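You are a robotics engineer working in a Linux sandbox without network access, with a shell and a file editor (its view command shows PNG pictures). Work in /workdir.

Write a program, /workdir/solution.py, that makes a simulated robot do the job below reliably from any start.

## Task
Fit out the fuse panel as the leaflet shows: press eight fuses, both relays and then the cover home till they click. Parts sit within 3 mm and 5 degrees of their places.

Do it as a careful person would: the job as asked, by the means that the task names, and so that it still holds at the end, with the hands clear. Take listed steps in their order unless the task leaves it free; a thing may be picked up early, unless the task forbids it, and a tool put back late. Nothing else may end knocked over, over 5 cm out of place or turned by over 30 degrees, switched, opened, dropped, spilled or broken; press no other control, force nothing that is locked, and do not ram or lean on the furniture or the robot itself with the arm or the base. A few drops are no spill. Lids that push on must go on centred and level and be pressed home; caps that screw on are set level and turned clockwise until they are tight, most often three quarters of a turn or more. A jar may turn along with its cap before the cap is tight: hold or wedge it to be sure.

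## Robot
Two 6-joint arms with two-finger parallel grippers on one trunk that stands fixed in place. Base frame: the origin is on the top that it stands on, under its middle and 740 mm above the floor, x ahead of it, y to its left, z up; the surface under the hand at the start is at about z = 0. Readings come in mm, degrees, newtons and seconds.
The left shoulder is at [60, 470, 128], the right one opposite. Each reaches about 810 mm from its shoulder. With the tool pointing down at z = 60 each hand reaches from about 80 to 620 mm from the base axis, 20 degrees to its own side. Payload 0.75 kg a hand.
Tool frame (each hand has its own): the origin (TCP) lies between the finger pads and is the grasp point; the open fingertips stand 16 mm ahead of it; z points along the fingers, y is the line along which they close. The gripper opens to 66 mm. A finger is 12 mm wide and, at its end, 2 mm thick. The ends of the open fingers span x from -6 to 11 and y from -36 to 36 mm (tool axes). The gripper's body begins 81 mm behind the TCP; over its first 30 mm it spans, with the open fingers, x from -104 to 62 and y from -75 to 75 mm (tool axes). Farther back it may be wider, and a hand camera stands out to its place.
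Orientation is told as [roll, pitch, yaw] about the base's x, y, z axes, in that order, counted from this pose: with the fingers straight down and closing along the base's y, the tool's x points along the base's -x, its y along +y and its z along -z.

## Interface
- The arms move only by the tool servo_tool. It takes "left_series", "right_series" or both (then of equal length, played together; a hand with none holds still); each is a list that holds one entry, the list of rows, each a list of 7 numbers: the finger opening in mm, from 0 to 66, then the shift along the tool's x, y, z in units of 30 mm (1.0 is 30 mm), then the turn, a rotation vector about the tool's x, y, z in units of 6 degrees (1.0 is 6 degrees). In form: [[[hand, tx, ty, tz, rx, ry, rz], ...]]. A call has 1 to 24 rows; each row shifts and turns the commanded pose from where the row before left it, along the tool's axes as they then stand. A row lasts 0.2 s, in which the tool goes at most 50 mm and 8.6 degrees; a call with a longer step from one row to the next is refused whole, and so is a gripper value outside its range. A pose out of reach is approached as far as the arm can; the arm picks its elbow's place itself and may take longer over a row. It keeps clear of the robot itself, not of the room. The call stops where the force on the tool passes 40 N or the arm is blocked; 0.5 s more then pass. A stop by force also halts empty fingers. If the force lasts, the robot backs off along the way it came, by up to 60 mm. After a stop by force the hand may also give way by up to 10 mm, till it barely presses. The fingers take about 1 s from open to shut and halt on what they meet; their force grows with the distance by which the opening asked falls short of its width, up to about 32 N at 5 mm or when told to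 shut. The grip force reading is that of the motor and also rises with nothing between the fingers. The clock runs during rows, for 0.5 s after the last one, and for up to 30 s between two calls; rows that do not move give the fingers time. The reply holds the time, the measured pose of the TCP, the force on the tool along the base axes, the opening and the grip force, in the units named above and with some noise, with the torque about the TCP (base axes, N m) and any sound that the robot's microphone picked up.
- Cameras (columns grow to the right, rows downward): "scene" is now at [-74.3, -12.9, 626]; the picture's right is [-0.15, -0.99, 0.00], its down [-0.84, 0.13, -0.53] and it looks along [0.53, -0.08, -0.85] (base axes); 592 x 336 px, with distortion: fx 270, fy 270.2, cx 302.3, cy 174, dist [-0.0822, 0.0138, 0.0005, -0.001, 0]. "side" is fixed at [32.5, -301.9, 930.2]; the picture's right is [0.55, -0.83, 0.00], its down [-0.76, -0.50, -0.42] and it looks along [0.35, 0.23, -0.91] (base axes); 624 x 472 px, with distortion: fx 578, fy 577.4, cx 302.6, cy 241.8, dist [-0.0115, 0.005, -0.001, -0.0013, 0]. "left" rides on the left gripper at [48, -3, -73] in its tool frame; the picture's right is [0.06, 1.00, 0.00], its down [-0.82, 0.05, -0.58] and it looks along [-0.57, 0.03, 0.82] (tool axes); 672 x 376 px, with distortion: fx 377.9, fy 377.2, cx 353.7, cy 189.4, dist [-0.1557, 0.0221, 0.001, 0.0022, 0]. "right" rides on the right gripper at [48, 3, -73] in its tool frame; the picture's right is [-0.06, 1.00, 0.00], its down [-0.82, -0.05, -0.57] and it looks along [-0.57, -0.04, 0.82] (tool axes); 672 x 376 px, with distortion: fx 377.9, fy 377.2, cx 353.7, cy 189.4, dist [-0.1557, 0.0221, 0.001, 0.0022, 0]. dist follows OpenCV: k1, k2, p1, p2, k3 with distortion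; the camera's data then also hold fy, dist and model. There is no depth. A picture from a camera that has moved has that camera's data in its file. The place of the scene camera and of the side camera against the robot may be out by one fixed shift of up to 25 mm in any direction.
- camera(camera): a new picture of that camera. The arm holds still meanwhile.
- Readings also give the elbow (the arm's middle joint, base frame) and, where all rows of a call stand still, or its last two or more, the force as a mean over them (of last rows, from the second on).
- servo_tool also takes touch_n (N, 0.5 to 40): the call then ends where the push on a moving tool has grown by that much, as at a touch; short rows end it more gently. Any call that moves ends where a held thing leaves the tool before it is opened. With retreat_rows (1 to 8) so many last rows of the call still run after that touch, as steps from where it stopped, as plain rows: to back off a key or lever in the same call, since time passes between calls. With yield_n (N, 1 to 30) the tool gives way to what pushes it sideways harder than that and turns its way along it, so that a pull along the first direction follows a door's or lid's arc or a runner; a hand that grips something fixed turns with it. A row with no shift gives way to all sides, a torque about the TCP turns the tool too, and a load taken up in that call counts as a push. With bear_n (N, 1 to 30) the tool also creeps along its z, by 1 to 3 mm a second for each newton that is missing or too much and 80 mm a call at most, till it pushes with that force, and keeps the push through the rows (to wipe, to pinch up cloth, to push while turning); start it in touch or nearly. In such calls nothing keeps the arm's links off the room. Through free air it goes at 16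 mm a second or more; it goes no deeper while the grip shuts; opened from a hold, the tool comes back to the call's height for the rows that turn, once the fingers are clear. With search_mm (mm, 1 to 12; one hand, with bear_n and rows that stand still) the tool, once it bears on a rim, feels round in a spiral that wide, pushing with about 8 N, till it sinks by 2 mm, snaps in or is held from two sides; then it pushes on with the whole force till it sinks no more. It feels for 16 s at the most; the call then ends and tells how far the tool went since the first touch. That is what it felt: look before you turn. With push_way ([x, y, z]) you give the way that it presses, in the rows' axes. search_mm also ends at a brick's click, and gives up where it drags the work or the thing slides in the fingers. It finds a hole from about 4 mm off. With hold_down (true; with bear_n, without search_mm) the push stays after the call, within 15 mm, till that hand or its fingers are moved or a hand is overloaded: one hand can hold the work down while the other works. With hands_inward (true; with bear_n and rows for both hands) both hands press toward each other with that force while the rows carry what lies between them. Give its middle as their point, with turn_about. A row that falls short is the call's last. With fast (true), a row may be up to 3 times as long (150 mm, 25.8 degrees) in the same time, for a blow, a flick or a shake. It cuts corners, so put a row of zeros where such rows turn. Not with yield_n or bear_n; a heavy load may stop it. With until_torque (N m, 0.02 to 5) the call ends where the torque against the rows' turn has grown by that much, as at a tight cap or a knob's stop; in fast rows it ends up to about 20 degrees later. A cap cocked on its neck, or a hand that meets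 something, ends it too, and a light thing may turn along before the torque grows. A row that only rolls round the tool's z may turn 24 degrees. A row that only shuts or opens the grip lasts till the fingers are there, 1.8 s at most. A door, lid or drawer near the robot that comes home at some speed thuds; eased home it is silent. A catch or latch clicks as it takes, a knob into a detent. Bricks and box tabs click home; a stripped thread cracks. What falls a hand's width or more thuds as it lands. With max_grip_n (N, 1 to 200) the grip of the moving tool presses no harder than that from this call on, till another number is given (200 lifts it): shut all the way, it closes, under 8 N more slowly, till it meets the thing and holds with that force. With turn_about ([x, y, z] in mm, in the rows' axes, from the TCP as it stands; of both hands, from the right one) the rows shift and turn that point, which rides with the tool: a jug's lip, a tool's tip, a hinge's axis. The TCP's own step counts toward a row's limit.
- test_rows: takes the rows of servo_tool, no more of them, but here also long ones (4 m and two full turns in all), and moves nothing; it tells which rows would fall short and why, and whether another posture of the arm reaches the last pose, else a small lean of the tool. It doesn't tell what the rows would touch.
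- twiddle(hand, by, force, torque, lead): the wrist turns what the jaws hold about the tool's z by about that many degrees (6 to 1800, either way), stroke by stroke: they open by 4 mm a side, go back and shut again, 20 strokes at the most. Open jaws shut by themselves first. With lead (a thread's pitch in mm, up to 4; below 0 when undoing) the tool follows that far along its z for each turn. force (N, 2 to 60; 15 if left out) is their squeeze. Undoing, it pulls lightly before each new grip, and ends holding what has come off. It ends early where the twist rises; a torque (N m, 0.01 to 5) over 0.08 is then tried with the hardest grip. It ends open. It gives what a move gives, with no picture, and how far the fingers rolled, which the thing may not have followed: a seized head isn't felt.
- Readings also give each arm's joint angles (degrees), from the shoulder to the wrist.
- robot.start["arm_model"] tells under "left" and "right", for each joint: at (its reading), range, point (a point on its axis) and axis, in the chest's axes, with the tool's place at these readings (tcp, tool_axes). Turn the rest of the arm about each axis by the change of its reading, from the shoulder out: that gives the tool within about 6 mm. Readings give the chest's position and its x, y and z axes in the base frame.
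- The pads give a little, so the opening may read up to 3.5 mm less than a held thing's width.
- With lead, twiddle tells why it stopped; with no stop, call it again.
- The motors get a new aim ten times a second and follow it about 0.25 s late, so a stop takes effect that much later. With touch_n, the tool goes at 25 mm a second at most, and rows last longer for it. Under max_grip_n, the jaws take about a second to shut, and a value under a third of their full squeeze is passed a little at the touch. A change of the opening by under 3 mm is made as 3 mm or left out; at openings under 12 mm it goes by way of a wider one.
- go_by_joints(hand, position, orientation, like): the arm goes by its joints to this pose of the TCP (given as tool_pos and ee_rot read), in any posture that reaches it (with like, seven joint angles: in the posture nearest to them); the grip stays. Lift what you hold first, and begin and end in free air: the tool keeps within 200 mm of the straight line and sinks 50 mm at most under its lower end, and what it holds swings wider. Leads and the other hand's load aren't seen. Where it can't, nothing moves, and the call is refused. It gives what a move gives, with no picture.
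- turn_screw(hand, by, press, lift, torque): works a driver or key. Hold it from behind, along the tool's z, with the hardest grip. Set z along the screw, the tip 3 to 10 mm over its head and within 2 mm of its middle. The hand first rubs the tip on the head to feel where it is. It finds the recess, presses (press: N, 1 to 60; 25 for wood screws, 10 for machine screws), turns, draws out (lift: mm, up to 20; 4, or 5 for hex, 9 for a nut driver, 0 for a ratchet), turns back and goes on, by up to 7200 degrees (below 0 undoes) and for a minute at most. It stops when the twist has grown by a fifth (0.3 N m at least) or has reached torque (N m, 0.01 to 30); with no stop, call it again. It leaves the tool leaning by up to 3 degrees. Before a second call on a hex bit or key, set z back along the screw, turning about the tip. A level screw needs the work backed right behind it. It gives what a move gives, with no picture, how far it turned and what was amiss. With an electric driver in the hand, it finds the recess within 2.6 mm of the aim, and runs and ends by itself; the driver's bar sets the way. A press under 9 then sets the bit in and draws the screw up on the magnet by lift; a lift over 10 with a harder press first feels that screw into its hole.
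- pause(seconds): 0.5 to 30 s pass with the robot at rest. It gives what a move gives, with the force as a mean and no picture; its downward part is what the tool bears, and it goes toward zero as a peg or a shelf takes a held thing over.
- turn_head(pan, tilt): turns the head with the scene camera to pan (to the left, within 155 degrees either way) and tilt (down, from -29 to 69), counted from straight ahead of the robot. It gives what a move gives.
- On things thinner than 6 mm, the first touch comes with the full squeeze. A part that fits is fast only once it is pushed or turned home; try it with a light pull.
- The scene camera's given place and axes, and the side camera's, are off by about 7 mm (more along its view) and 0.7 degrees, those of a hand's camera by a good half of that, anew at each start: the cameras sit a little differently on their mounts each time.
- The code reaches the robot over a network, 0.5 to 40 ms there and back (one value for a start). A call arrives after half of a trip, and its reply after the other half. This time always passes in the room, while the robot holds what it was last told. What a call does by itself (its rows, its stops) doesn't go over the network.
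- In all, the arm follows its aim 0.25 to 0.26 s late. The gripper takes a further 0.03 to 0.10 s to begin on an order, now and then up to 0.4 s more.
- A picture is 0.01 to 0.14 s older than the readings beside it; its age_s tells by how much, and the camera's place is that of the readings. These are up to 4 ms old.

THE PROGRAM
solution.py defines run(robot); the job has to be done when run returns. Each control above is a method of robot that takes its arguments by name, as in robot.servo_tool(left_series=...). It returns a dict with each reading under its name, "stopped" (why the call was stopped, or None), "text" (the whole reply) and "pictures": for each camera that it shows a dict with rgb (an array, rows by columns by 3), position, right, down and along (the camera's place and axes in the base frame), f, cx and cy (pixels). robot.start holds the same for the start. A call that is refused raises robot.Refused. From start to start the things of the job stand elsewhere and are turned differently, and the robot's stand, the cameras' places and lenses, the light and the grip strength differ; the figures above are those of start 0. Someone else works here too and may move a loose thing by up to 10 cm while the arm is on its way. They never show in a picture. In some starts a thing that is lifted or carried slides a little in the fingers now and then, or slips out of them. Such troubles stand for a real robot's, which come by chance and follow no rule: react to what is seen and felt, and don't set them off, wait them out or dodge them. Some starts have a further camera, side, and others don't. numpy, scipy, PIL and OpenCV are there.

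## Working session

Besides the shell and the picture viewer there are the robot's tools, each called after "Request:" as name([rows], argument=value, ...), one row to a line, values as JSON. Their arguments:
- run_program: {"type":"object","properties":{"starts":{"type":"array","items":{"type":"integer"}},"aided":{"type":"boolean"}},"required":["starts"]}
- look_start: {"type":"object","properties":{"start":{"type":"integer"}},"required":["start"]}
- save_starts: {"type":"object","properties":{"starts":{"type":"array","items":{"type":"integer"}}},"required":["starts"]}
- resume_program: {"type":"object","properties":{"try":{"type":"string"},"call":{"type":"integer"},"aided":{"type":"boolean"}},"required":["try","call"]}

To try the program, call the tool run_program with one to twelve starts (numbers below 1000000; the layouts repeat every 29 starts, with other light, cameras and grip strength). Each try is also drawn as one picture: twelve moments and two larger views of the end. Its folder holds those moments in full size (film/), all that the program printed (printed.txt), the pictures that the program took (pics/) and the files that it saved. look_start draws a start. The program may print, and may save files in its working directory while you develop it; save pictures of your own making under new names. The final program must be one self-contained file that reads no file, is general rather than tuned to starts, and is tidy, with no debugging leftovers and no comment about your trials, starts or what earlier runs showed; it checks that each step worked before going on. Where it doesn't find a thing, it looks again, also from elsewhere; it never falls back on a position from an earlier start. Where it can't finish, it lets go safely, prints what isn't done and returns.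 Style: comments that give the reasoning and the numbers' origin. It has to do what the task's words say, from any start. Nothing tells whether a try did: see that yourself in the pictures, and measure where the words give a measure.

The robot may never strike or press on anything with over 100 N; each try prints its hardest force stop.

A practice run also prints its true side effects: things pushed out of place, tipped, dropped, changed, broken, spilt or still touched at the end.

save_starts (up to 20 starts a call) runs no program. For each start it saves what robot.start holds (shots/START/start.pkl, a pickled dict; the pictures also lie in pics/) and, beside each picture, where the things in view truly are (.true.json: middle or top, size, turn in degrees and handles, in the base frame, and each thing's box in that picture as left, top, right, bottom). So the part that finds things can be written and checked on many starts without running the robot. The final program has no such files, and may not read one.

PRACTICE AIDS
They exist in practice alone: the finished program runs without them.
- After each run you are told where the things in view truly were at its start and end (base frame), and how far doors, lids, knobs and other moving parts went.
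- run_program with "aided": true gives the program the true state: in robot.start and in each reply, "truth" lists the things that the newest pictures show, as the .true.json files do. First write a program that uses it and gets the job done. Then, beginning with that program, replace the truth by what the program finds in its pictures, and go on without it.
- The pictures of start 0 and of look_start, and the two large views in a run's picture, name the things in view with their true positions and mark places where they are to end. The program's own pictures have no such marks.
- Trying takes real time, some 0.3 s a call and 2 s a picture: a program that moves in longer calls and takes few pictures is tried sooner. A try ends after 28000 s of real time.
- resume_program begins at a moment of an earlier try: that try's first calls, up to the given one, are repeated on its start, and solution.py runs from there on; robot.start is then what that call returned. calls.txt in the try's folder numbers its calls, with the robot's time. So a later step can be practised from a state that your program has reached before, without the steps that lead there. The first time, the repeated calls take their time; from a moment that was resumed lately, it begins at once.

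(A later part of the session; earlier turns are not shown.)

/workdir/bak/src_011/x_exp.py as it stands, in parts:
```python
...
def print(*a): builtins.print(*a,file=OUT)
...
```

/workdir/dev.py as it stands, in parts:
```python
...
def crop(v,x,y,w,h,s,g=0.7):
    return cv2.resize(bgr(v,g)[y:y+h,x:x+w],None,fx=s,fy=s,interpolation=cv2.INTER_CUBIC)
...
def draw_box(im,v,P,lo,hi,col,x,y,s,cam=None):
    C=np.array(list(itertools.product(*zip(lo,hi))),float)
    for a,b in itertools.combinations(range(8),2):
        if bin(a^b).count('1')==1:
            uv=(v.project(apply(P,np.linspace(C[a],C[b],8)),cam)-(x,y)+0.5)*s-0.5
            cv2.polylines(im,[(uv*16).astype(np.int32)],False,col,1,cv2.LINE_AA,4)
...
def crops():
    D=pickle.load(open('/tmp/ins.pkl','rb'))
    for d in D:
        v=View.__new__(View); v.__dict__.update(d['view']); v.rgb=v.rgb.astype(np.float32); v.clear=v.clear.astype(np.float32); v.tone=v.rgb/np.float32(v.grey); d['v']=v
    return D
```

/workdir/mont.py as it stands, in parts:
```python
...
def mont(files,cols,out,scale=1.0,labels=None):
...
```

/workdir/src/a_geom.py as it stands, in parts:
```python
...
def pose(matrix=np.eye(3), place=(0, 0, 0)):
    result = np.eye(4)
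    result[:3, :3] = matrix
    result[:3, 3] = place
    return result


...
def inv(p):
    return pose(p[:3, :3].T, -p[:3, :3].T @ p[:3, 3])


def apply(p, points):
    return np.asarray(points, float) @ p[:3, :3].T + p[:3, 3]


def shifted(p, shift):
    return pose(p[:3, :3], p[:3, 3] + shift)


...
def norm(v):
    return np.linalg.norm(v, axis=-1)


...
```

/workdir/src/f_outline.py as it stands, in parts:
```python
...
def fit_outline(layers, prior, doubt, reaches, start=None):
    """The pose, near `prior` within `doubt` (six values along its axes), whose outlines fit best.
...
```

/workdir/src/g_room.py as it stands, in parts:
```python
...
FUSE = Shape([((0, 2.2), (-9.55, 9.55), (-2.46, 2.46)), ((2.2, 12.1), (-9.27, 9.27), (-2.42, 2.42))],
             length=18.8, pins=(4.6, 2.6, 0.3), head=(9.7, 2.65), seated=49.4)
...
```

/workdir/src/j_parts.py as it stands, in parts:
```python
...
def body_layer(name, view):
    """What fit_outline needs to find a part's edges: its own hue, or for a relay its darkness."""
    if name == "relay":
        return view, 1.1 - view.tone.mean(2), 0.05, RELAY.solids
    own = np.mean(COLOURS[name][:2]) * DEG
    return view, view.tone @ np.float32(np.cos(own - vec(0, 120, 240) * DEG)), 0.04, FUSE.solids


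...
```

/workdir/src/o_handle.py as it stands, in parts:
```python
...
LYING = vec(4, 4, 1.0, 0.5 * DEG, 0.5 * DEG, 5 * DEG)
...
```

```bash
cd /workdir && cat src/n_choose.py src/p_cover.py src/q_job.py src/x_log.py; cat dev.py; cat mkins.py; cat ed.py
```

```text
# ---------------------------------------------------------------- choosing grips

def fittings(arms, shape, seat):
    """The arms that can stand a part in that seat, each with its grip; the one with more play first.

    A steeper grip keeps the waist off its stop; beyond 50 degrees the camera would touch the table.
    """
    ways = []
    for arm in arms:
        options = []
        for tilt in vec(45, 47.5, 50) * DEG:
            grip = upright_grip(shape, tilt)
            margin = min(arm.chain.margin(arm.joints_for(shifted(seat @ grip, Z * up))) for up in (0, 40))
            options.append((min(margin, 5 * DEG) - 0.1 * tilt, margin, arm, grip))
        ways.append(max(options, key=lambda option: option[0]))
    return [(arm, grip) for _, margin, arm, grip in sorted(ways, key=lambda way: -way[0]) if margin > 1.5 * DEG]


def lies_ready(arm, room, part, grip):
    """Whether the part lies flat and free, so that the arm can take it the way it must be held."""
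    flat = part.pose[2, 2] > 0.995 and distances(apply(part.pose, part.shape.points) + Z * 5, room.blocks(part)).min() > 4
    return flat and takeable(arm, room, part, part.pose, grip, 3 * DEG)


def plan_fetch(arms, room, part, goals):
    """The surest way to pinch a part and lay it in one of some poses: (arm, hand, opening, hand at the goal)."""
    for hand, gap, held in fetch_grips(part):
        for arm in arms:
            if room.allows(arm, hand, gap, part):
                for lying in goals:
                    put = laid_down(part.shape, hand, held, lying)
                    if room.allows(arm, put, gap, part):
                        return arm, hand, gap, put
    return None


def plan_drag(arms, room, part):
    """A way to draw a part out of a corner under the shut fingertips: (arm, hand, shift)."""
    points, blocks = apply(part.pose, part.shape.points), room.blocks(part)
    on_top = part.middle + Z * (part.shape.half / (np.abs(part.pose[2, :3]) + 1e-6)).min()
    shifts = [rot(Z * way) @ X * length for way in np.arange(0, 360, 15) * DEG for length in (20, 35, 50)]
    now = distances(points + Z, blocks).min()
    shifts = [shift for shift in shifts
              if all(distances(points + Z + shift * share, blocks).min() > min(now, 2) - 0.7 for share in np.arange(0.1, 1.05, 0.1))]
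    gain = [min(distances((on_top + shift + 10 * Z)[None], blocks)[0], 35) - 0.05 * norm(shift) for shift in shifts]
    for k in np.argsort(gain)[::-1][:12]:
        for slant in vec(0, 12, 24) * DEG:
            for way in np.arange(0, 360, 45 if slant else 360) * DEG:
                for yaw in np.arange(0, 360, 30) * DEG:
                    axes = rot(rot(Z * way) @ X * slant) @ pointing_down(yaw)
                    hand = pose(axes, on_top + Z * TIP_HALF * abs(axes[2, 0]))
                    for arm in arms:
                        if all(room.allows(arm, shifted(hand, shifts[k] * share), 0, part) for share in (0, 1, 0.5)):
                            return arm, hand, shifts[k]
    return None


COVER_SEATS = [flat_pose(0, 0, way * 90 * DEG, 28) for way in (-1, 1)]  # round the plate, on the tier
COVER_GAP = 36.0


def plan_cover(arms, room, start, goals):
    """The most upright grip across the handle that gets the cover to one of some poses: (arm, grip, goal)."""
    for lean in vec(0, 12, -12, 24, 35, -24, 45) * DEG:
        for yaw in (0, np.pi):
            grip = pose(pointing_down(yaw, lean), Z * (COVER[2][1] + 2.5 + TIP_HALF * abs(np.sin(lean))))
            for arm in arms:
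                if room.allows(arm, start @ grip, COVER_GAP, COVER):
                    for goal in goals:
                        if room.allows(arm, goal @ grip, COVER_GAP, COVER):
                            return arm, grip, goal
    return None

# ---------------------------------------------------------------- the cover

COVER_SKIN = skin(COVER, 25)


def cover_places(room):
    """Yield poses in which the cover would stand free on the table, the nearest to the panel first."""
    blocks = room.blocks(COVER)
    for spot in free_spots(room, COVER):
        for heading in np.arange(0, 360, 20) * DEG:
            if distances(apply(flat_pose(*spot[:2], heading, 5), COVER_SKIN), blocks).min() > 14:
                yield flat_pose(*spot[:2], heading)


def take_cover(arms, arm, room, grip):
    """Take the cover by its handle, and measure how it hangs."""
    park_others(arms, arm, room)
    TAG[0] = 'cover'  #D
    travel(arm, room, shifted(room.cover @ grip, Z * 60), OPEN)
    for height in (60, 12):
        arm.sink(shifted(room.cover @ grip, Z * height), 3 if height > 12 else 0.6)
        found, shares = fit_cover(arm.look(), room.cover, vec(4, 4, 2, 0.3 * DEG, 0.3 * DEG, 2 * DEG))
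        dbg('  cover fit', np.round(shares, 2), difference(room.cover, found) / np.repeat((1, DEG), 3)); note(cover=found)  #D
        if shares[0] < 0.4:
            raise room.lose(COVER, room.cover[:3, 3], "the cover is no longer there")
        room.cover = flat_pose(*found[:2, 3], yaw_of(found), found[2, 3])
    arm.rest(1, COVER_GAP)
    arm.sink(room.cover @ grip)
    dbg('  sunk', arm.hand[:3, 3] - (room.cover @ grip)[:3, 3], arm.force)  #D
    if arm.hand[2, 3] > (room.cover @ grip)[2, 3] + 6:
        raise room.lose(COVER, room.cover[:3, 3], "the fingers landed on something")
    grasp(arm, COVER, room.cover, COVER_SKIN)
    arm.shift(Z * 30)
    found, shares = fit_cover(arm.look(), arm.hand @ arm.in_hand, vec(2, 2, 1.5, 1.5 * DEG, 3 * DEG, 2 * DEG))
    dbg('  cover held', np.round(shares, 2), difference(arm.hand @ arm.in_hand, found) / np.repeat((1, DEG), 3)); note(cover=found)  #D
    if shares[0] < 0.4:
        raise Setback("the cover does not hang in the fingers as it should")
    arm.in_hand = inv(arm.hand) @ found


def set_cover_down(arm, room, place):
    travel(arm, room, shifted(place @ inv(arm.in_hand), Z * 15))
    arm.sink(shifted(place @ inv(arm.in_hand), -Z * 2), 2)
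    let_go(arm, COVER_GAP, 60)
    room.cover = place


def fit_on(arm, room, seat):
    """Lower the held cover round the plate and press it till it clicks; then let go."""
    TAG[0] = 'fit'  #D
    grip, entry = inv(arm.in_hand), PLATE_TOP - seat[2, 3]
    travel(arm, room, shifted(seat @ grip, Z * (entry + 40)))
    for _ in range(3):
        for height in (entry + 28, entry + 10, entry + 3):  # the relays stand 21 mm over the plate
            arm.sink(shifted(seat @ grip, Z * height))
            view = fix_by_words(arm)
            found, shares = fit_cover(view, arm.hand @ inv(grip), vec(2, 0.3, 1, 0.3 * DEG, 2 * DEG, 0.2 * DEG), walls=False)  #D
            dbg('  cover held', np.round(shares, 2), difference(arm.hand @ inv(grip), found) / np.repeat((1, DEG), 3)); note(cover=arm.hand @ inv(grip))  #D
        clicked = seat_held(arm, seat, entry, apply(seat, Z * COVER[2][1]), 30)
        arm.look(); note(cover=arm.hand @ inv(grip))  #D
        if clicked:
            let_go(arm, COVER_GAP, 60)
            arm.trim, room.cover = np.eye(4), seat
            return
        dbg('  MISSED', (arm.hand @ arm.in_hand)[2, 3] - seat[2, 3])  #D
        arm.shift(Z * 50)
    raise Setback("the cover does not click")

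# ---------------------------------------------------------------- the job

TRIES = 8  # for each step


class Job:
    def __init__(self, robot):
        self.robot = robot
        self.room = Room(self.find_panel())
        self.arms = [Arm(robot, side, self.room) for side in ("right", "left")]

    def find_panel(self):
        picture = self.robot.start["pictures"]["scene"]
        for pan, tilt in ((0, 58), (-25, 52), (25, 52), (0, 45)):
            score, panel, _ = match_panel(View(picture), (150, 550), (-350, 350), np.arange(-30, 31, 3) * DEG)
            if score > 0.6:
                return panel
            self.robot.turn_head(pan=pan, tilt=tilt)
            picture = self.robot.camera(camera="scene")["pictures"]["scene"]
        raise Setback("the panel was not found")

    def get_ready(self, arm):
        TAG[0] = 'cal'  #D
        park_others(self.arms, arm, self.room)
        calibrate(arm, self.room)

    def measure_leaflet(self):
        room, views = self.room, []
        TAG[0] = 'leaflet'  #D
        for _ in range(2):
            view = close_look(self.arms, room, apply(room.leaflet, DRAWING).mean(0) + 30 * X, 300, views)
            views += [view] if view else []
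            found = view and find_leaflet(views, room.leaflet)
            dbg('leaflet', None if found is None else (found[:2, 3], yaw_of(found) / DEG))  #D
            if found is not None:
                room.leaflet = found
                break

    def find(self, name):
        """Make sure that a loose thing of that name is known: look where it was last, then everywhere."""
        room = self.room
        TAG[0] = 'search'  #D

        def known():
            return room.cover is not None if name == "cover" else bool(room.loose(name))

        if name in room.last_seen:  # it may have been moved by 10 cm
            search(self.arms, room, room.last_seen.pop(name), 130, 260)
        for distance in (300, 240):
            if not known() or room.holder is None:
                search(self.arms, room, np.zeros(3), 900, distance)
        if not known():
            raise Setback(f"no {name} is to be seen")

    def make_safe(self):
        """After a setback: lift the hands clear, and put down what they still hold."""
        room = self.room
        TAG[0] = 'safe'  #D
        for arm in self.arms:
            arm.trim = np.eye(4)
            if arm.held is not None:
                arm.rest(1, 0)
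            if arm.held is not None and arm.gap < 1.5:
                room.lose(arm.held, arm.hand[:3, 3], "dropped")
                arm.held, arm.load = None, np.zeros((0, 3))
            if arm.held is None:
                arm.rest(1, max(arm.gap + 6, arm.gap_aim))
            arm.play(raised(arm, arm.hand_at(arm.aim), min(arm.hand[2, 3] + 50, TRAVEL_HEIGHT + 30))[1:])
            arm.resume()
            if arm.held is COVER:
                places = (place for place in cover_places(room) if room.allows(arm, place @ inv(arm.in_hand), COVER_GAP, COVER))
                set_cover_down(arm, room, first_of(places, "no room to put the cover down"))
            elif arm.held is not None:
                part, gap = arm.held, opening(arm.gap, 5)
                puts = (laid_down(part.shape, arm.hand, arm.hand @ arm.in_hand, lying) for lying in open_places(room, part))
                put = first_of((put for put in puts if room.allows(arm, put, gap, part)), "no room to put the part down")
                lay_down(self.arms, arm, room, put, gap)

    def move_one(self, parts, ways):
        """Lay one of the parts ready; failing that, carry or drag it into the open."""
        room = self.room
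        goals = [(part, stagings(arm, room, part, grip)) for arm, grip in ways for part in parts]
        goals += [(part, islice(open_places(room, part), 0, None, 7)) for part in parts]
        for part, places in goals:
            plan = plan_fetch(nearest_first(self.arms, part.middle), room, part, list(islice(places, 60)))
            if plan:
                dbg('fetch', part.name, part.middle, plan[0].side, 'gap', round(plan[2], 1), 'lean', round(np.arcsin(plan[1][2, 0]) / DEG), '->', plan[3][:3, 3])  #D
                return fetch(self.arms, room, part, *plan)
        for part in parts:
            plan = plan_drag(nearest_first(self.arms, part.middle), room, part)
            if plan:
                dbg('DRAG', part.name, part.middle, plan[0].side, plan[1][:3, 2], plan[2])  #D
                return drag(self.arms, room, part, *plan)
        raise Setback("no way to pick the part up")

    def bring(self, name, ways):
        """Fetch a part of that name till one lies ready for one of the ways to take it: (part, arm, grip)."""
        room = self.room
        for _ in range(5):
            parts = room.loose(name)
            for part in parts:
                for arm, grip in ways:
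                    if lies_ready(arm, room, part, grip):
                        return part, arm, grip
            self.move_one(parts, ways)
        raise Setback("the part does not come to lie as it should")

    def fill(self, name, x, y):
        room, seat = self.room, seat_of(shape_of(name), x, y)
        if name in room.last_seen and norm(room.last_seen[name] - seat[:3, 3]) < 50 and stands_in(self.arms, room, name, seat):
            del room.last_seen[name]
            room.parts.append(Part(name, seat))
            poke(self.arms, room, room.parts[-1])
            dbg('RESULT poked', name, x, y)  #D
            return
        self.find(name)
        part, arm, grip = self.bring(name, fittings(self.arms, shape_of(name), seat))
        dbg('take', name, part.middle, arm.side, round(np.arcsin(-grip[2, 0]) / DEG))  #D
        park_others(self.arms, arm, room)
        take(arm, room, part, grip)
        insert(arm, room, part, seat)
        dbg('RESULT', name, x, y)  #D

    def close(self):
        room, arms = self.room, self.arms[::-1]
        self.find("cover")
        plan = plan_cover(arms, room, room.cover, COVER_SEATS)
        if plan is None:  # no one grip serves both here and on the panel: go by way of another place
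            places = (place for place in cover_places(room) if plan_cover(arms, room, place, COVER_SEATS))
            plans = (plan_cover(arms, room, room.cover, [place]) for place in places)
            arm, grip, place = first_of(filter(None, plans), "no way to pick the cover up")
            take_cover(arms, arm, room, grip)
            set_cover_down(arm, room, place)
            plan = plan_cover(arms, room, room.cover, COVER_SEATS)
        arm, grip, seat = plan
        dbg('cover', arm.side, round(np.arcsin(grip[2, 0]) / DEG))  #D
        take_cover(arms, arm, room, grip)
        fit_on(arm, room, seat)
        dbg('RESULT cover'); arm.look()  #D

    def withdraw(self):
        for arm in self.arms:
            park(arm, self.room)

    def persist(self, step, *args):
        """Try a step till it has worked, making the arms safe after each setback. Returns whether it has."""
        for attempt in range(TRIES):
            try:
                if attempt:
                    self.make_safe()
                step(*args)
                return True
            except (Setback, self.robot.Refused) as setback:
                print("Setback:", setback)
                dbg('SETBACK', setback)  #D
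        return False


def first_of(options, why):
    for option in options:
        return option
    raise Setback(why)


def run(robot):
    try:
        job = Job(robot)
    except Setback as setback:
        print("Nothing is done:", setback)
        return
    steps = [(f"getting the {arm.side} arm ready", job.get_ready, arm) for arm in reversed(job.arms)]
    steps.append(("measuring the leaflet", job.measure_leaflet))
    steps += [(f"{name} at {x:.0f}, {y:.0f} mm from the panel's middle", job.fill, name, x, y) for name, x, y in SOCKETS]
    steps.append(("the cover", job.close))
    while steps and job.persist(*steps[0][1:]):
        steps.pop(0)
    if steps:
        job.persist(job.make_safe)
        print("Not done:", "; ".join(step[0] for step in steps))
    job.persist(job.withdraw)

import pickle,time,builtins
LOG=[]; TAG=['']; OUT=open('out.txt','w',buffering=1); NOW=[0]
np.set_printoptions(precision=2,suppress=True,linewidth=200)
def dbg(*a): builtins.print('%.0f'%NOW[0],*a,file=OUT)
_read,_look,_learn,_tips=Arm.read,Arm.look,Arm.learn,Arm.find_tips
def rd(R,r):
    _read(R,r); NOW[0]=r['time_s']
    if r.get('heard'): dbg('heard',r['heard'])
    if r.get('stopped'): dbg('STOPPED',r['stopped'][:80])
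    if hasattr(R,'trim'): LOG.append(dict(kind='mv',side=R.side,tag=TAG[0],q=R.q,aim=R.aim,hand=R.hand,aimed=R.hand_at(R.aim),F=R.force,gap=R.gap,t=r['time_s']))
def lk(R):
    v=_look(R); d={k:x for k,x in v.__dict__.items() if k in('focal','middle','dist','given','pose')}
    d['grey']=R.grey; d['rgb']=cv2.imencode('.png',v.rgb.astype(np.uint8))[1]; d['clear']=cv2.imencode('.png',v.clear.astype(np.uint8))[1]
    LOG.append(dict(kind='pic',side=R.side,tag=TAG[0],view=d,q=R.q,hand=R.hand,tips=R.tips,gap=R.gap,t=NOW[0])); return v
def ln(R,v):
    d=difference(R.hand,v.pose@R.tips); _learn(R,v)
    [l for l in LOG if l['kind']=='pic'][-1]['fitted']=v.pose
def tp(R,v):
    ok=_tips(R,v); dbg('tips',ok,(R.mount@R.tips)[:3,3],'res',np.abs([difference(R.hand_at(q),s)/np.repeat((1,DEG),3) for q,s in R.sightings]).max(0),R.model[6:12]/DEG); return ok
Arm.read,Arm.look,Arm.learn,Arm.find_tips=rd,lk,ln,tp
def note(**k): [l for l in LOG if l['kind']=='pic'][-1].update(k)
_run=run
def run(robot):
    try: _run(robot)
    except Exception:
        import traceback; dbg(traceback.format_exc()); raise
    finally: pickle.dump(LOG,open('log.pkl','wb')); dbg('END cpu',round(time.process_time()))
import glob,pickle,time,json,sys
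for _f in sorted(glob.glob('/workdir/src/[a-v]_*.py')): exec(compile(open(_f).read(),_f,'exec'))
from mont import mont
np.set_printoptions(precision=2,suppress=True,linewidth=200)
def start(i): return pickle.load(open(f'/workdir/shots/{i}/start.pkl','rb'))
def bgr(v,g=1.0): return (255*(np.clip(v.rgb[...,::-1],0,255)/255)**g).astype(np.uint8).copy()
def load(run):
    log=pickle.load(open(glob.glob(f'/workdir/runs/{run}*/log.pkl')[0],'rb'))
    for l in log:
        if 'view' in l:
            v=View.__new__(View); v.__dict__.update(l['view']); v.rgb,v.clear=[(cv2.imdecode(a,-1) if a.ndim==1 or a.shape[1]==1 else a).astype(np.float32) for a in (v.rgb,v.clear)]; l['v']=v; v.tone=v.rgb/np.float32(v.__dict__.get('grey',128))
    return log
def crop(v,x,y,w,h,s,g=0.7):
    return cv2.resize(bgr(v,g)[y:y+h,x:x+w],None,fx=s,fy=s,interpolation=cv2.INTER_CUBIC)
import itertools
def draw_box(im,v,P,lo,hi,col,x,y,s,cam=None):
    C=np.array(list(itertools.product(*zip(lo,hi))),float)
    for a,b in itertools.combinations(range(8),2):
        if bin(a^b).count('1')==1:
            uv=(v.project(apply(P,np.linspace(C[a],C[b],8)),cam)-(x,y)+0.5)*s-0.5
            cv2.polylines(im,[(uv*16).astype(np.int32)],False,col,1,cv2.LINE_AA,4)
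def draw_pts(im,uv,col,x,y,s,r=2):
    for p in np.reshape(uv,(-1,2)): cv2.circle(im,tuple((((p-(x,y)+0.5)*s-0.5)*16).astype(int).tolist()),int(r*16),col,-1,cv2.LINE_AA,4)
def draw_mask(im,v,x,y,s):
    for c in cv2.findContours((v.clear<0.5).astype(np.uint8),cv2.RETR_LIST,cv2.CHAIN_APPROX_NONE)[0]:
        cv2.polylines(im,[((c[:,0]-(x,y)+0.5)*s).astype(np.int32)],True,(255,0,255),1)
RUNS=[r.split('/')[-1] for r in sorted(glob.glob('/workdir/runs/01[45]_*'))]
KINDS=('green','orange','blue','red','yellow','brown','relay')
def truth_of(log):
    T=[l for l in log if l['kind']=='truth'][0]; toW=inv(flat_pose(355,T['py'],0)); room=Room(inv(toW)); parts=[]; found={}
    for t in T['things']:
        c=apply(toW,t['centre']); n=t['name'].split()[0]
        if n in KINDS: parts.append((n,c,t))
        if t['name']=='fuse holder': room.holder=flat_pose(*c[:2],(t['yaw']+90)*DEG)
        if n=='clear': room.cover=flat_pose(*c[:2],t['yaw']*DEG)
        if n=='leaflet' and abs(c[1])<200: room.leaflet=flat_pose(*c[:2],(t['yaw']+90)*DEG)@pose(place=(-96.5,0,0))
    return room,parts
dbg=lambda *a:print('   ',*a)
TAG=['']
def note(**k): pass
def crops():
    D=pickle.load(open('/tmp/ins.pkl','rb'))
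    for d in D:
        v=View.__new__(View); v.__dict__.update(d['view']); v.rgb=v.rgb.astype(np.float32); v.clear=v.clear.astype(np.float32); v.tone=v.rgb/np.float32(v.grey); d['v']=v
    return D
from dev import *
# small crops of all held-part pictures, for quick experiments
out=[]
for r in sorted(glob.glob('runs/018*'))+sorted(glob.glob('runs/017*')):
    log=[l for l in load(r.split('/')[1]) if l['kind']=='pic']; G=None; n=0
    for i,l in enumerate(log):
        if l['tag']=='lift' and 'part' in l: G=inv(l['v'].pose@l['tips'])@l['part']; name=l['name']; n=0
        if l['tag'] in('take','t0','lift','pick') and 'part' in l or (l['tag']=='ins' and G is not None and 15<l['gap']<23 and n<2):
            v=l['v']; n+=l['tag']=='ins'; P=v.pose@l['tips']@G if l['tag']=='ins' else l['part']; nm=name if l['tag']=='ins' else l['name']
            c=v.project(apply(P,(6,0,0))).astype(int); x,y=np.clip(c-90,0,(672-180,376-180))
            w=View.__new__(View); w.__dict__.update(v.__dict__); w.middle=v.middle-(x,y); w.rgb=v.rgb[y:y+180,x:x+180].astype(np.uint8); w.clear=v.clear[y:y+180,x:x+180].astype(np.uint8); del w.tone
            out.append(dict(run=r[5:].replace('_start',':'),t=l['t'],tag=l['tag']+(str(n) if l['tag']=='ins' else ''),name=nm,P=P,view=w.__dict__,hand=v.pose@l['tips']))
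pickle.dump(out,open('/tmp/ins.pkl','wb')); print(len(out))
def rd(f): return open('/workdir/src/'+f).read()
def wr(f,s): open('/workdir/src/'+f,'w').write(s)
def sub(f,a,b):
    s=rd(f); assert a in s,(f,a); wr(f,s.replace(a,b))
def repl(f,a,b,new):
    """replace from the text a up to (not including) the text b; b None = to the end"""
    s=rd(f); i=s.index(a); j=len(s) if b is None else s.index(b,i+1); wr(f,s[:i]+new+s[j:])
```

```bash
cd /workdir && ls; ls runs | tail -30; ls -la /tmp/ins.pkl; cat mont.py; cat show.py; cat bad.py; cat dg.py
```

```text
__pycache__
ba2.py
ba7.py
bad.py
bak
build.sh
dev.py
dg.py
e1.py
ed.py
fitdims.py
kin.py
lint.py
mkins.py
mont.py
old
pics
runs
seqs.py
shots
show.py
solution.py
src
start0
t.py
t2.py
t_loc.py
t_plan.py
t_sur.py
truth.py
v
vis0.py
words.py
014_start27
014_start7
015_start35
015_start39
015_start43
015_start47
015_start48
015_start50
015_start51
015_start57
016_start12
016_start13
016_start2
016_start7
017_start0
017_start13
017_start3
017_start7
018_start10
018_start11
018_start14
018_start16
018_start18
018_start19
018_start21
018_start22
018_start25
018_start27
018_start28
018_start8
-rw-r--r-- 1 agent agent 130221170 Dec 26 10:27 /tmp/ins.pkl
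import sys,cv2,numpy as np
def mont(files,cols,out,scale=1.0,labels=None):
    ims=[cv2.imread(f) if isinstance(f,str) else f for f in files]
    h=max(i.shape[0] for i in ims); w=max(i.shape[1] for i in ims)
    rows=(len(ims)+cols-1)//cols
    M=np.zeros((rows*h,cols*w,3),np.uint8)
    for k,i in enumerate(ims):
        M[(k//cols)*h:(k//cols)*h+i.shape[0],(k%cols)*w:(k%cols)*w+i.shape[1]]=i
        if labels: cv2.putText(M,str(labels[k]),((k%cols)*w+3,(k//cols)*h+14),0,0.5,(0,255,255),1)
    if scale!=1: M=cv2.resize(M,None,fx=scale,fy=scale,interpolation=cv2.INTER_CUBIC if scale>1 else cv2.INTER_AREA)
    cv2.imwrite(out,M)
from dev import *
# show.py run t0 t1 [zoom] : pictures between two times, with the fitted part drawn in
run,t0,t1=sys.argv[1],float(sys.argv[2]),float(sys.argv[3]); z=float(sys.argv[4]) if len(sys.argv)>4 else 0; tags=sys.argv[5:]
ims=[]
for l in load(run):
    if l['kind']=='pic' and t0<=l['t']<=t1 and (not tags or l['tag'] in tags):
        v=l['v']; v.pose=l.get('fitted',v.pose); x,y,w,h,s=0,0,672,376,0.66
        if z:
            c=v.project(apply(l['part'],(6,0,0))) if 'part' in l else vec(336,150); w=h=int(330/z); x,y=np.clip(c-w/2,0,(672-w,376-h)).astype(int); s=z
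        im=crop(v,x,y,w,h,s,0.7)
        if 'part' in l: draw_box(im,v,l['part'],*shape_of(l['name']).body.T,(0,255,255),x,y,s)
        if 'cover' in l: draw_box(im,v,l['cover'],*np.array(COVER).T,(0,255,255),x,y,s); draw_box(im,v,l['cover'],*np.array(COVER_HANDLE).T,(0,255,255),x,y,s)
        if l['tag'] in('ins','poke','fit') and not z: draw_mask(im,v,x,y,s); draw_pts(im,v.project(np.c_[WORDS[:,:2],np.full(20,40)]),(0,0,255),x,y,s,1.5)
        cv2.putText(im,'%s %.0f %s'%(l['tag'],l['t'],l['side'][0]),(3,12),0,.45,(0,255,0)); ims.append(im)
mont(ims[:16 if z else 12],4 if z else 3,'v/a.png')
import sys,subprocess
# only the lines of dg.py that are unusual
import re
out=subprocess.run(['python3','dg.py']+sys.argv[1:],capture_output=True,text=True).stdout
for l in out.splitlines():
    p=re.findall(r' p(\d+)/(\d+)N',l)
    if l.endswith(' OK') and 'MISSED' not in l and 'HEARD' not in l and all(int(a)<=12 for a,b in p): continue
    if ' drag ' in l: continue
    print(l.replace('the part ','').replace('SETBACK','SB')[:230])
import sys,re,glob
def nums(s): return [float(x) for x in re.findall(r'-?\d+\.?\d*(?:e-?\d+)?',s)]
for run in sys.argv[1:]:
  for d in sorted(glob.glob('runs/%s*'%run)):
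    print('==',d); cur=''
    def flush():
        global cur
        if cur: print(cur[:260]); cur=''
    last=None
    for l in open(d+'/out.txt'):
        t,_,r=l.strip().partition(' '); r=r.strip(); w=r.split(' ')[0]
        if last and w!=last[0] and w!='heard': cur+=last[1]; last=None
        if w=='fetch': cur+=' F%s%s'%(r.split(']')[1].split()[0][0],'' if 'lean 0' in r else '(l%s)'%r.split('lean ')[1].split()[0])
        elif w=='take': cur=t+' '+r.split()[1][:3]+cur+' T%s%s'%(r.split()[-2][0],r.split()[-1])
        elif w=='sunk': n=nums(r); cur+=' s%.1f/%.1f'%((n[0]**2+n[1]**2)**.5,n[2]) if (n[0]**2+n[1]**2)**.5>1.2 or abs(n[2])>1 else ''
        elif w=='grip' and 'None' not in r: n=nums(r); cur+=' g%+.1f,%+.1f'%(n[3]-n[0],n[5]-n[2])
        elif w=='head': n=nums(r); cur+=' h%.1f'%n[2]+('(%.2f)'%n[0] if n[0]<.6 else '')
        elif w=='fix': n=nums(r); cur+=' w%d:%.1f'%(n[0],(n[1]**2+n[2]**2)**.5)
        elif w=='refit':
            n=nums(r.split(']')[-2]); s=max(nums(r.split('[')[1])); tag=r.split()[1]
            if tag!='up' and (s<0.6 or (tag in('ins','lift') and (abs(n[4])>3 or abs(n[0])>2.5 or abs(n[2])>2.5))): cur+=' !%s(%.2f %.1f %.1f p%.0f)'%(tag,s,n[0],n[2],n[4])
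        elif w=='down' and len(nums(r))==7: n=nums(r); cur+='' if last else ' d[%.1f,%.1f]'%(n[1],n[2]); last=(w,'>[%.1f,%.1f]%.1f'%tuple(n[1:4]))
        elif w=='press': n=nums(r); last=(w,' p%d/%.0fN'%(n[0],n[6]))
        elif w=='heard': cur+='' if 'snap' in r or 'click' in r else ' HEARD:'+r[6:40]
        elif w=='RESULT': cur+=' OK' if 'poked' not in r and 'cover' not in r else ' '+r; flush()
        elif w in('SETBACK','STOPPED','MISSED','END','leaflet','DRAG','drag') and not (w=='leaflet' and 'None' not in r): 
            if w=='MISSED': cur+=' MISSED'
            else: flush(); print(t,r[:150])
    flush()
```

```bash
cd /workdir && cat > e1.py <<'EOF'
from dev import *
from multiprocessing import Pool
dbg=lambda *a:None
D=[d for d in crops() if d['tag'] in('take','t0','lift') and d['name']!='relay']
rng=np.random.default_rng(0)
def layers_of(d,mode):
    v=d['v']; L=[body_layer(d['name'],v)]
    if mode: L.append((v,1.1-v.tone.mean(2),0.05,[FUSE.head]))
    return L
def fit(d,P,axes,doubt,mode,reaches=(16,12,6,3,2)):
    frame=pose(axes,apply(P,FUSE.middle)); local=inv(frame)@P
    L=[(*l,[apply(local,s) for s in S]) for *l,S in layers_of(d,mode)]
    if mode<2: f,s=fit_outline(L,frame,doubt,reaches)
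    else:
        opts=[]
        for first in (L[:1],L,L[1:])[:mode]:
            f,_=fit_outline(first,frame,doubt,reaches[:-2]); opts.append(fit_outline(L,frame,doubt,reaches[-2:],f))
        f,s=max(opts,key=lambda o:sum(o[1]))
    return f@local,s
def job(i):
    d=D[i]; r=np.random.default_rng(i); out=[]
    offs=[np.r_[r.uniform(-3,3,2),0] for _ in range(4)]
    for mode in (0,1,2,3):
        res=[fit(d,shifted(d['P'],o),np.eye(3),LYING,mode) for o in offs]
        c=np.array([apply(f,FUSE.middle) for f,_ in res])
        out.append((norm(c-np.median(c,0)).max(),np.median([max(s) for _,s in res]),np.median([np.mean(s) for _,s in res])))
    return out
I=[i for i,d in enumerate(D) if d['tag']=='take']
with Pool(8) as p: R=np.array(p.map(job,I))
print(len(I))
for m in range(4): print(m,(R[:,m,0]>0.8).sum(),np.percentile(R[:,m,1],(1,3,10,50)),np.percentile(R[:,m,2],(1,3,10,50)))
for k,i in enumerate(I):
    if R[k,3,0]>0.8 or R[k,3,1]<0.6: print(D[i]['run'],round(D[i]['t']),D[i]['name'],R[k].ravel())
EOF
nproc; time python3 e1.py
```

```text
2
137
0 3 [0.62 0.79 0.87 0.92] [0.62 0.79 0.87 0.92]
1 4 [0.79 0.85 0.9  0.95] [0.69 0.79 0.83 0.92]
2 3 [0.79 0.88 0.9  0.95] [0.7  0.79 0.83 0.92]
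3 3 [0.79 0.88 0.9  0.95] [0.7  0.79 0.84 0.92]
018:14 520 blue [3.76 0.   0.   3.76 0.   0.   3.76 0.   0.   3.76 0.   0.  ]
018:16 916 brown [8.35 0.84 0.84 8.2  0.97 0.91 8.21 0.97 0.91 8.21 0.97 0.91]
018:16 959 brown [4.39 0.56 0.56 4.27 0.76 0.66 4.27 0.76 0.66 4.27 0.76 0.66]
real	0m49.160s
user	1m34.772s
sys	0m1.026s
```

```bash
cd /workdir && cat > e2.py <<'EOF'
from dev import *
D=[d for d in crops() if d['run']=='018:16' and d['name']=='brown']
ims=[]
for d in D[:20]:
    im=crop(d['v'],20,20,140,140,2); draw_box(im,d['v'],d['P'],*FUSE.body.T,(0,255,255),20,20,2); cv2.putText(im,'%s %.0f'%(d['tag'],d['t']),(3,12),0,.45,(0,255,0)); ims.append(im)
mont(ims,5,'v/a.png')
EOF
python3 e2.py
```

```text
(no output)
```

View /workdir/v/a.png

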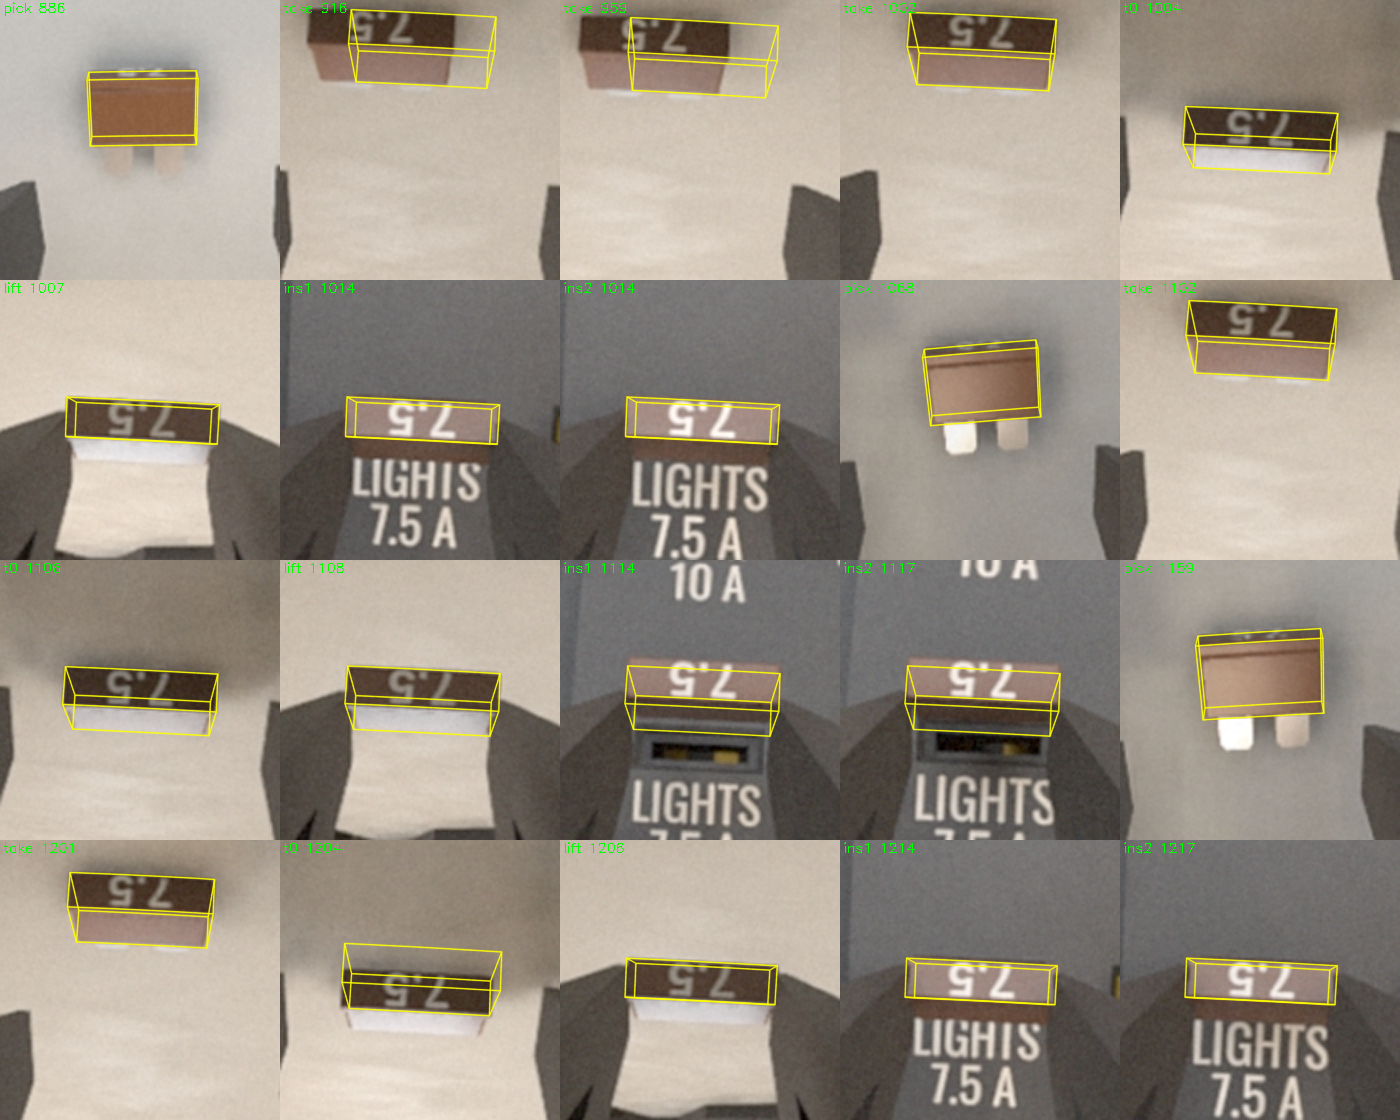

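```bash
cd /workdir && grep -E "down|press|RESULT|MISSED|head|heard" runs/018_start25/out.txt | sed -n 1,150p | cut -c1-110
```

```text
307   head 1.0 [-0.01 -0.02]
308   down 9.4 [0.71 0.65] 10.9 [0.6 1.7 2.7]
309   down 7.4 [-0.56 -0.12] 8.6 [-0.5  1.8  3. ]
310   down 5.4 [-0.01  0.91] 6.2 [-1.1 -0.6  5.9]
310   down 3.4 [-0.11  1.1 ] 5.5 [-2.7 -0.7  5.9]
311   down 1.4 [-0.11  1.12] 4.8 [-3.1  0.5 11.3]
312   press 3 [ 28.59 -26.01  47.6 ] [-2.4 -1.3 14.1] 17.9
312   press 6 [ 29.08 -26.7   45.8 ] [-2.9 -2.6 14.7] 17.9
313 heard snap
313   press 9 [ 28.95 -27.1   44.39] [-3.5 -1.6 21.6] 17.9
317   head 0.78 [ 0.16 -0.51]
317 RESULT green 30.0 -27
444   head 1.0 [-0.    0.01]
444   down 9.4 [0.57 0.26] 8.7 [-4.2 -6.3  1. ]
445   down 7.4 [0.78 0.21] 7.5 [1.6 2.2 0.6]
446   down 5.4 [ 0.76 -0.06] 7.3 [1.  2.2 4.9]
447   down 3.4 [ 1.01 -0.21] 6.4 [0.7 0.7 6.3]
447   press 3 [29.15  6.08 49.9 ] [ 0.5 -2.1  9.9] 17.9
448   press 6 [29.13  6.13 48.18] [-0.3  3.1 13.8] 17.9
449 heard snap
449   press 9 [29.08  5.93 45.31] [ 1.9  1.9 13.6] 17.9
452   head 0.76 [ 0.04 -0.55]
452 RESULT orange 30.0 6
507   head 0.98 [-0.16 -0.47]
508   down 9.4 [0.18 0.71] 10.5 [0.8 1.5 2.5]
508   down 7.4 [0.54 0.09] 7.7 [0.5 2.6 3.1]
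509   down 5.4 [0.79 1.2 ] 7.7 [0.5 1.2 5.3]
510   down 3.4 [1.   1.54] 7.7 [0.4 3.3 9.2]
511   press 3 [29.07 40.34 52.36] [-1.4  1.2 13.8] 17.9
511   press 6 [29.08 40.46 52.36] [-2.1 -1.1 17.9] 17.9
512   press 9 [29.2  40.74 52.27] [-1.7 -1.2 22.5] 17.9
513   press 12 [29.04 40.73 51.99] [-2.2 -4.1 25.3] 17.9
514   press 15 [23.57 41.1  44.73] [-5.4 -5.4 27.3] 17.9
514   press 18 [23.56 41.08 44.72] [-7.4 -6.  33.8] 17.9
515   head 0.16 [-1.97 -0.73]
515   MISSED -0.06269930837054716
516   head 0.48 [ 0.51 -0.26]
517   down 9.4 [ 0.37 -1.53] 13.1 [-2.8 -7.3  1. ]
518   press 3 [28.36 37.83 54.02] [-2.7 -5.8  1.7] 17.9
518   press 6 [28.66 37.99 50.41] [0.  1.3 2.8] 17.9
519   press 9 [28.46 37.39 48.21] [-1.7 -5.5  8.2] 17.9
520   press 12 [27.65 37.39 47.39] [-4.5 -6.6 12.6] 17.9
520   press 15 [26.14 37.65 45.16] [-2.5 -1.5 15.1] 17.9
521   press 18 [26.19 37.71 45.19] [-4.2 -2.4 19.7] 17.9
522   press 21 [26.2  37.73 45.19] [-5.  -2.2 25.7] 17.9
523   press 24 [26.21 37.69 45.2 ] [-6.3 -9.6 29.3] 17.9
524   head 0.46 [0.04 0.37]
526   head 0.5 [-0.42  2.81]
532   head 0.51 [-0.55  1.26]
542   press 3 [31.06 38.88 45.75] [-1.2 -0.4  2.9] 0.0
543   press 6 [32.49 38.67 44.74] [-3.  -4.9  7.5] 0.0
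544   press 9 [32.16 38.45 44.65] [-4.2 -5.2 13.3] 0.0
544   press 12 [32.26 38.35 44.65] [-4.6 -5.7 18. ] 0.0
545   press 15 [32.23 38.43 44.65] [-5.3 -6.2 22.7] 0.0
546   press 18 [32.21 38.43 44.56] [ 2.4  3.1 32.1] 0.0
546   press 21 [32.21 38.53 44.56] [-4.1 -4.5 34.3] 0.0
556   head 0.5 [0.05 1.01]
566   press 3 [28.87 38.17 44.84] [0.7 1.3 2.4] 0.0
567   press 6 [28.88 38.29 44.55] [ 1.   1.5 10.7] 0.0
567   press 9 [28.88 38.26 44.34] [-4.2 -4.8 14.9] 0.0
568   press 12 [28.65 38.07 44.25] [-2.5 -3.1 18.7] 0.0
569   press 15 [28.68 38.03 44.13] [-4.3 -5.4 21.5] 0.0
569   press 18 [27.42 38.18 43.43] [ 0.4  1.3 28.9] 0.0
570   press 21 [27.43 38.21 43.33] [-5.7 -6.5 31.5] 0.0
571   press 24 [27.52 38.21 43.34] [-4.8 -5.9 36.5] 0.0
582   head 0.5 [-0.32  1.29]
590   press 3 [30.36 37.32 45.17] [1.3 2.3 7.1] 0.0
591   press 6 [31.11 37.1  44.74] [ 3.   3.2 11.2] 0.0
592   press 9 [32.02 37.27 44.74] [-2.4 -3.2 14.8] 0.0
592   press 12 [32.24 37.17 44.72] [ 0.7  1.3 21.9] 0.0
593   press 15 [32.14 37.17 44.72] [ 1.4  1.7 26.4] 0.0
594   press 18 [32.12 37.2  44.64] [ 2.5  2.8 34. ] 0.0
604   head 0.5 [0.73 1.06]
611   press 3 [30.21 38.61 52.95] [1.4 1.4 3.4] 0.0
612   press 6 [28.98 37.84 47.06] [0.3 0.4 2.7] 0.0
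613   press 9 [28.67 37.12 44.76] [-0.7 -1.6  6.4] 0.0
614   press 12 [28.64 37.19 44.67] [-4.2 -6.3 11.2] 0.0
614   press 15 [28.63 37.17 44.56] [-4.6 -5.6 16.4] 0.0
615   press 18 [28.62 37.27 44.46] [ 2.2  3.4 24.9] 0.0
616   press 21 [28.63 37.4  44.47] [-1.1 -1.9 27.6] 0.0
616   press 24 [28.73 37.49 44.37] [-2.5 -4.4 30.2] 0.0
617   press 27 [28.73 37.59 44.26] [-3.1 -4.7 36.3] 0.0
627   head 0.5 [0.11 0.84]
640   press 3 [28.72 38.79 47.61] [-1.5 -1.6  1.9] 0.0
640   press 6 [27.76 37.84 44.33] [-2.1 -2.8  3.2] 0.0
641   press 9 [27.73 37.82 44.24] [-4.6 -7.4  9.6] 0.0
642   press 12 [27.73 37.91 44.14] [-0.3 -0.1 17.3] 0.0
642   press 15 [26.87 38.46 43.04] [-7.1 -8.8 18.6] 0.0
643   press 18 [26.87 38.46 42.84] [ 1.9  3.5 29.5] 0.0
644   press 21 [26.77 38.56 42.84] [-2.7 -4.  30.6] 0.0
644   press 24 [26.77 38.56 42.84] [-4.4 -4.7 34.4] 0.0
654   head 0.5 [0.2 1.3]
665   press 3 [30.97 39.37 48.24] [1.3 0.5 4.2] 0.0
666   press 6 [31.15 38.71 45.24] [0.2 0.8 6.4] 0.0
667   press 9 [31.67 38.64 44.94] [-0.2 -0.8 11. ] 0.0
668   press 12 [32.55 38.65 44.56] [-3.3 -3.2 15. ] 0.0
668   press 15 [32.55 38.65 44.56] [ 1.9  2.8 22.1] 0.0
669   press 18 [32.54 38.62 44.55] [-7.1 -6.9 24. ] 0.0
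670   press 21 [32.55 38.52 44.55] [-7.3 -8.5 29.4] 0.0
670   press 24 [32.55 38.52 44.45] [-1.  -3.3 37.5] 0.0
680   head 0.5 [-0.08  0.96]
691   press 3 [29.72 38.09 45.87] [0.7 1.9 3.4] 0.0
691   press 6 [29.22 37.76 44.36] [ 3.3  4.5 11.8] 0.0
692   press 9 [29.22 37.75 44.26] [-2.9 -3.8 13.8] 0.0
693   press 12 [29.24 37.75 44.15] [-1.5 -1.  20. ] 0.0
694   press 15 [29.35 37.75 44.15] [-0.7  0.6 24.7] 0.0
694   press 18 [28.27 37.54 43.67] [-6.  -6.8 26.2] 0.0
695   press 21 [28.29 37.5  43.65] [-2.8 -3.  33.1] 0.0
```

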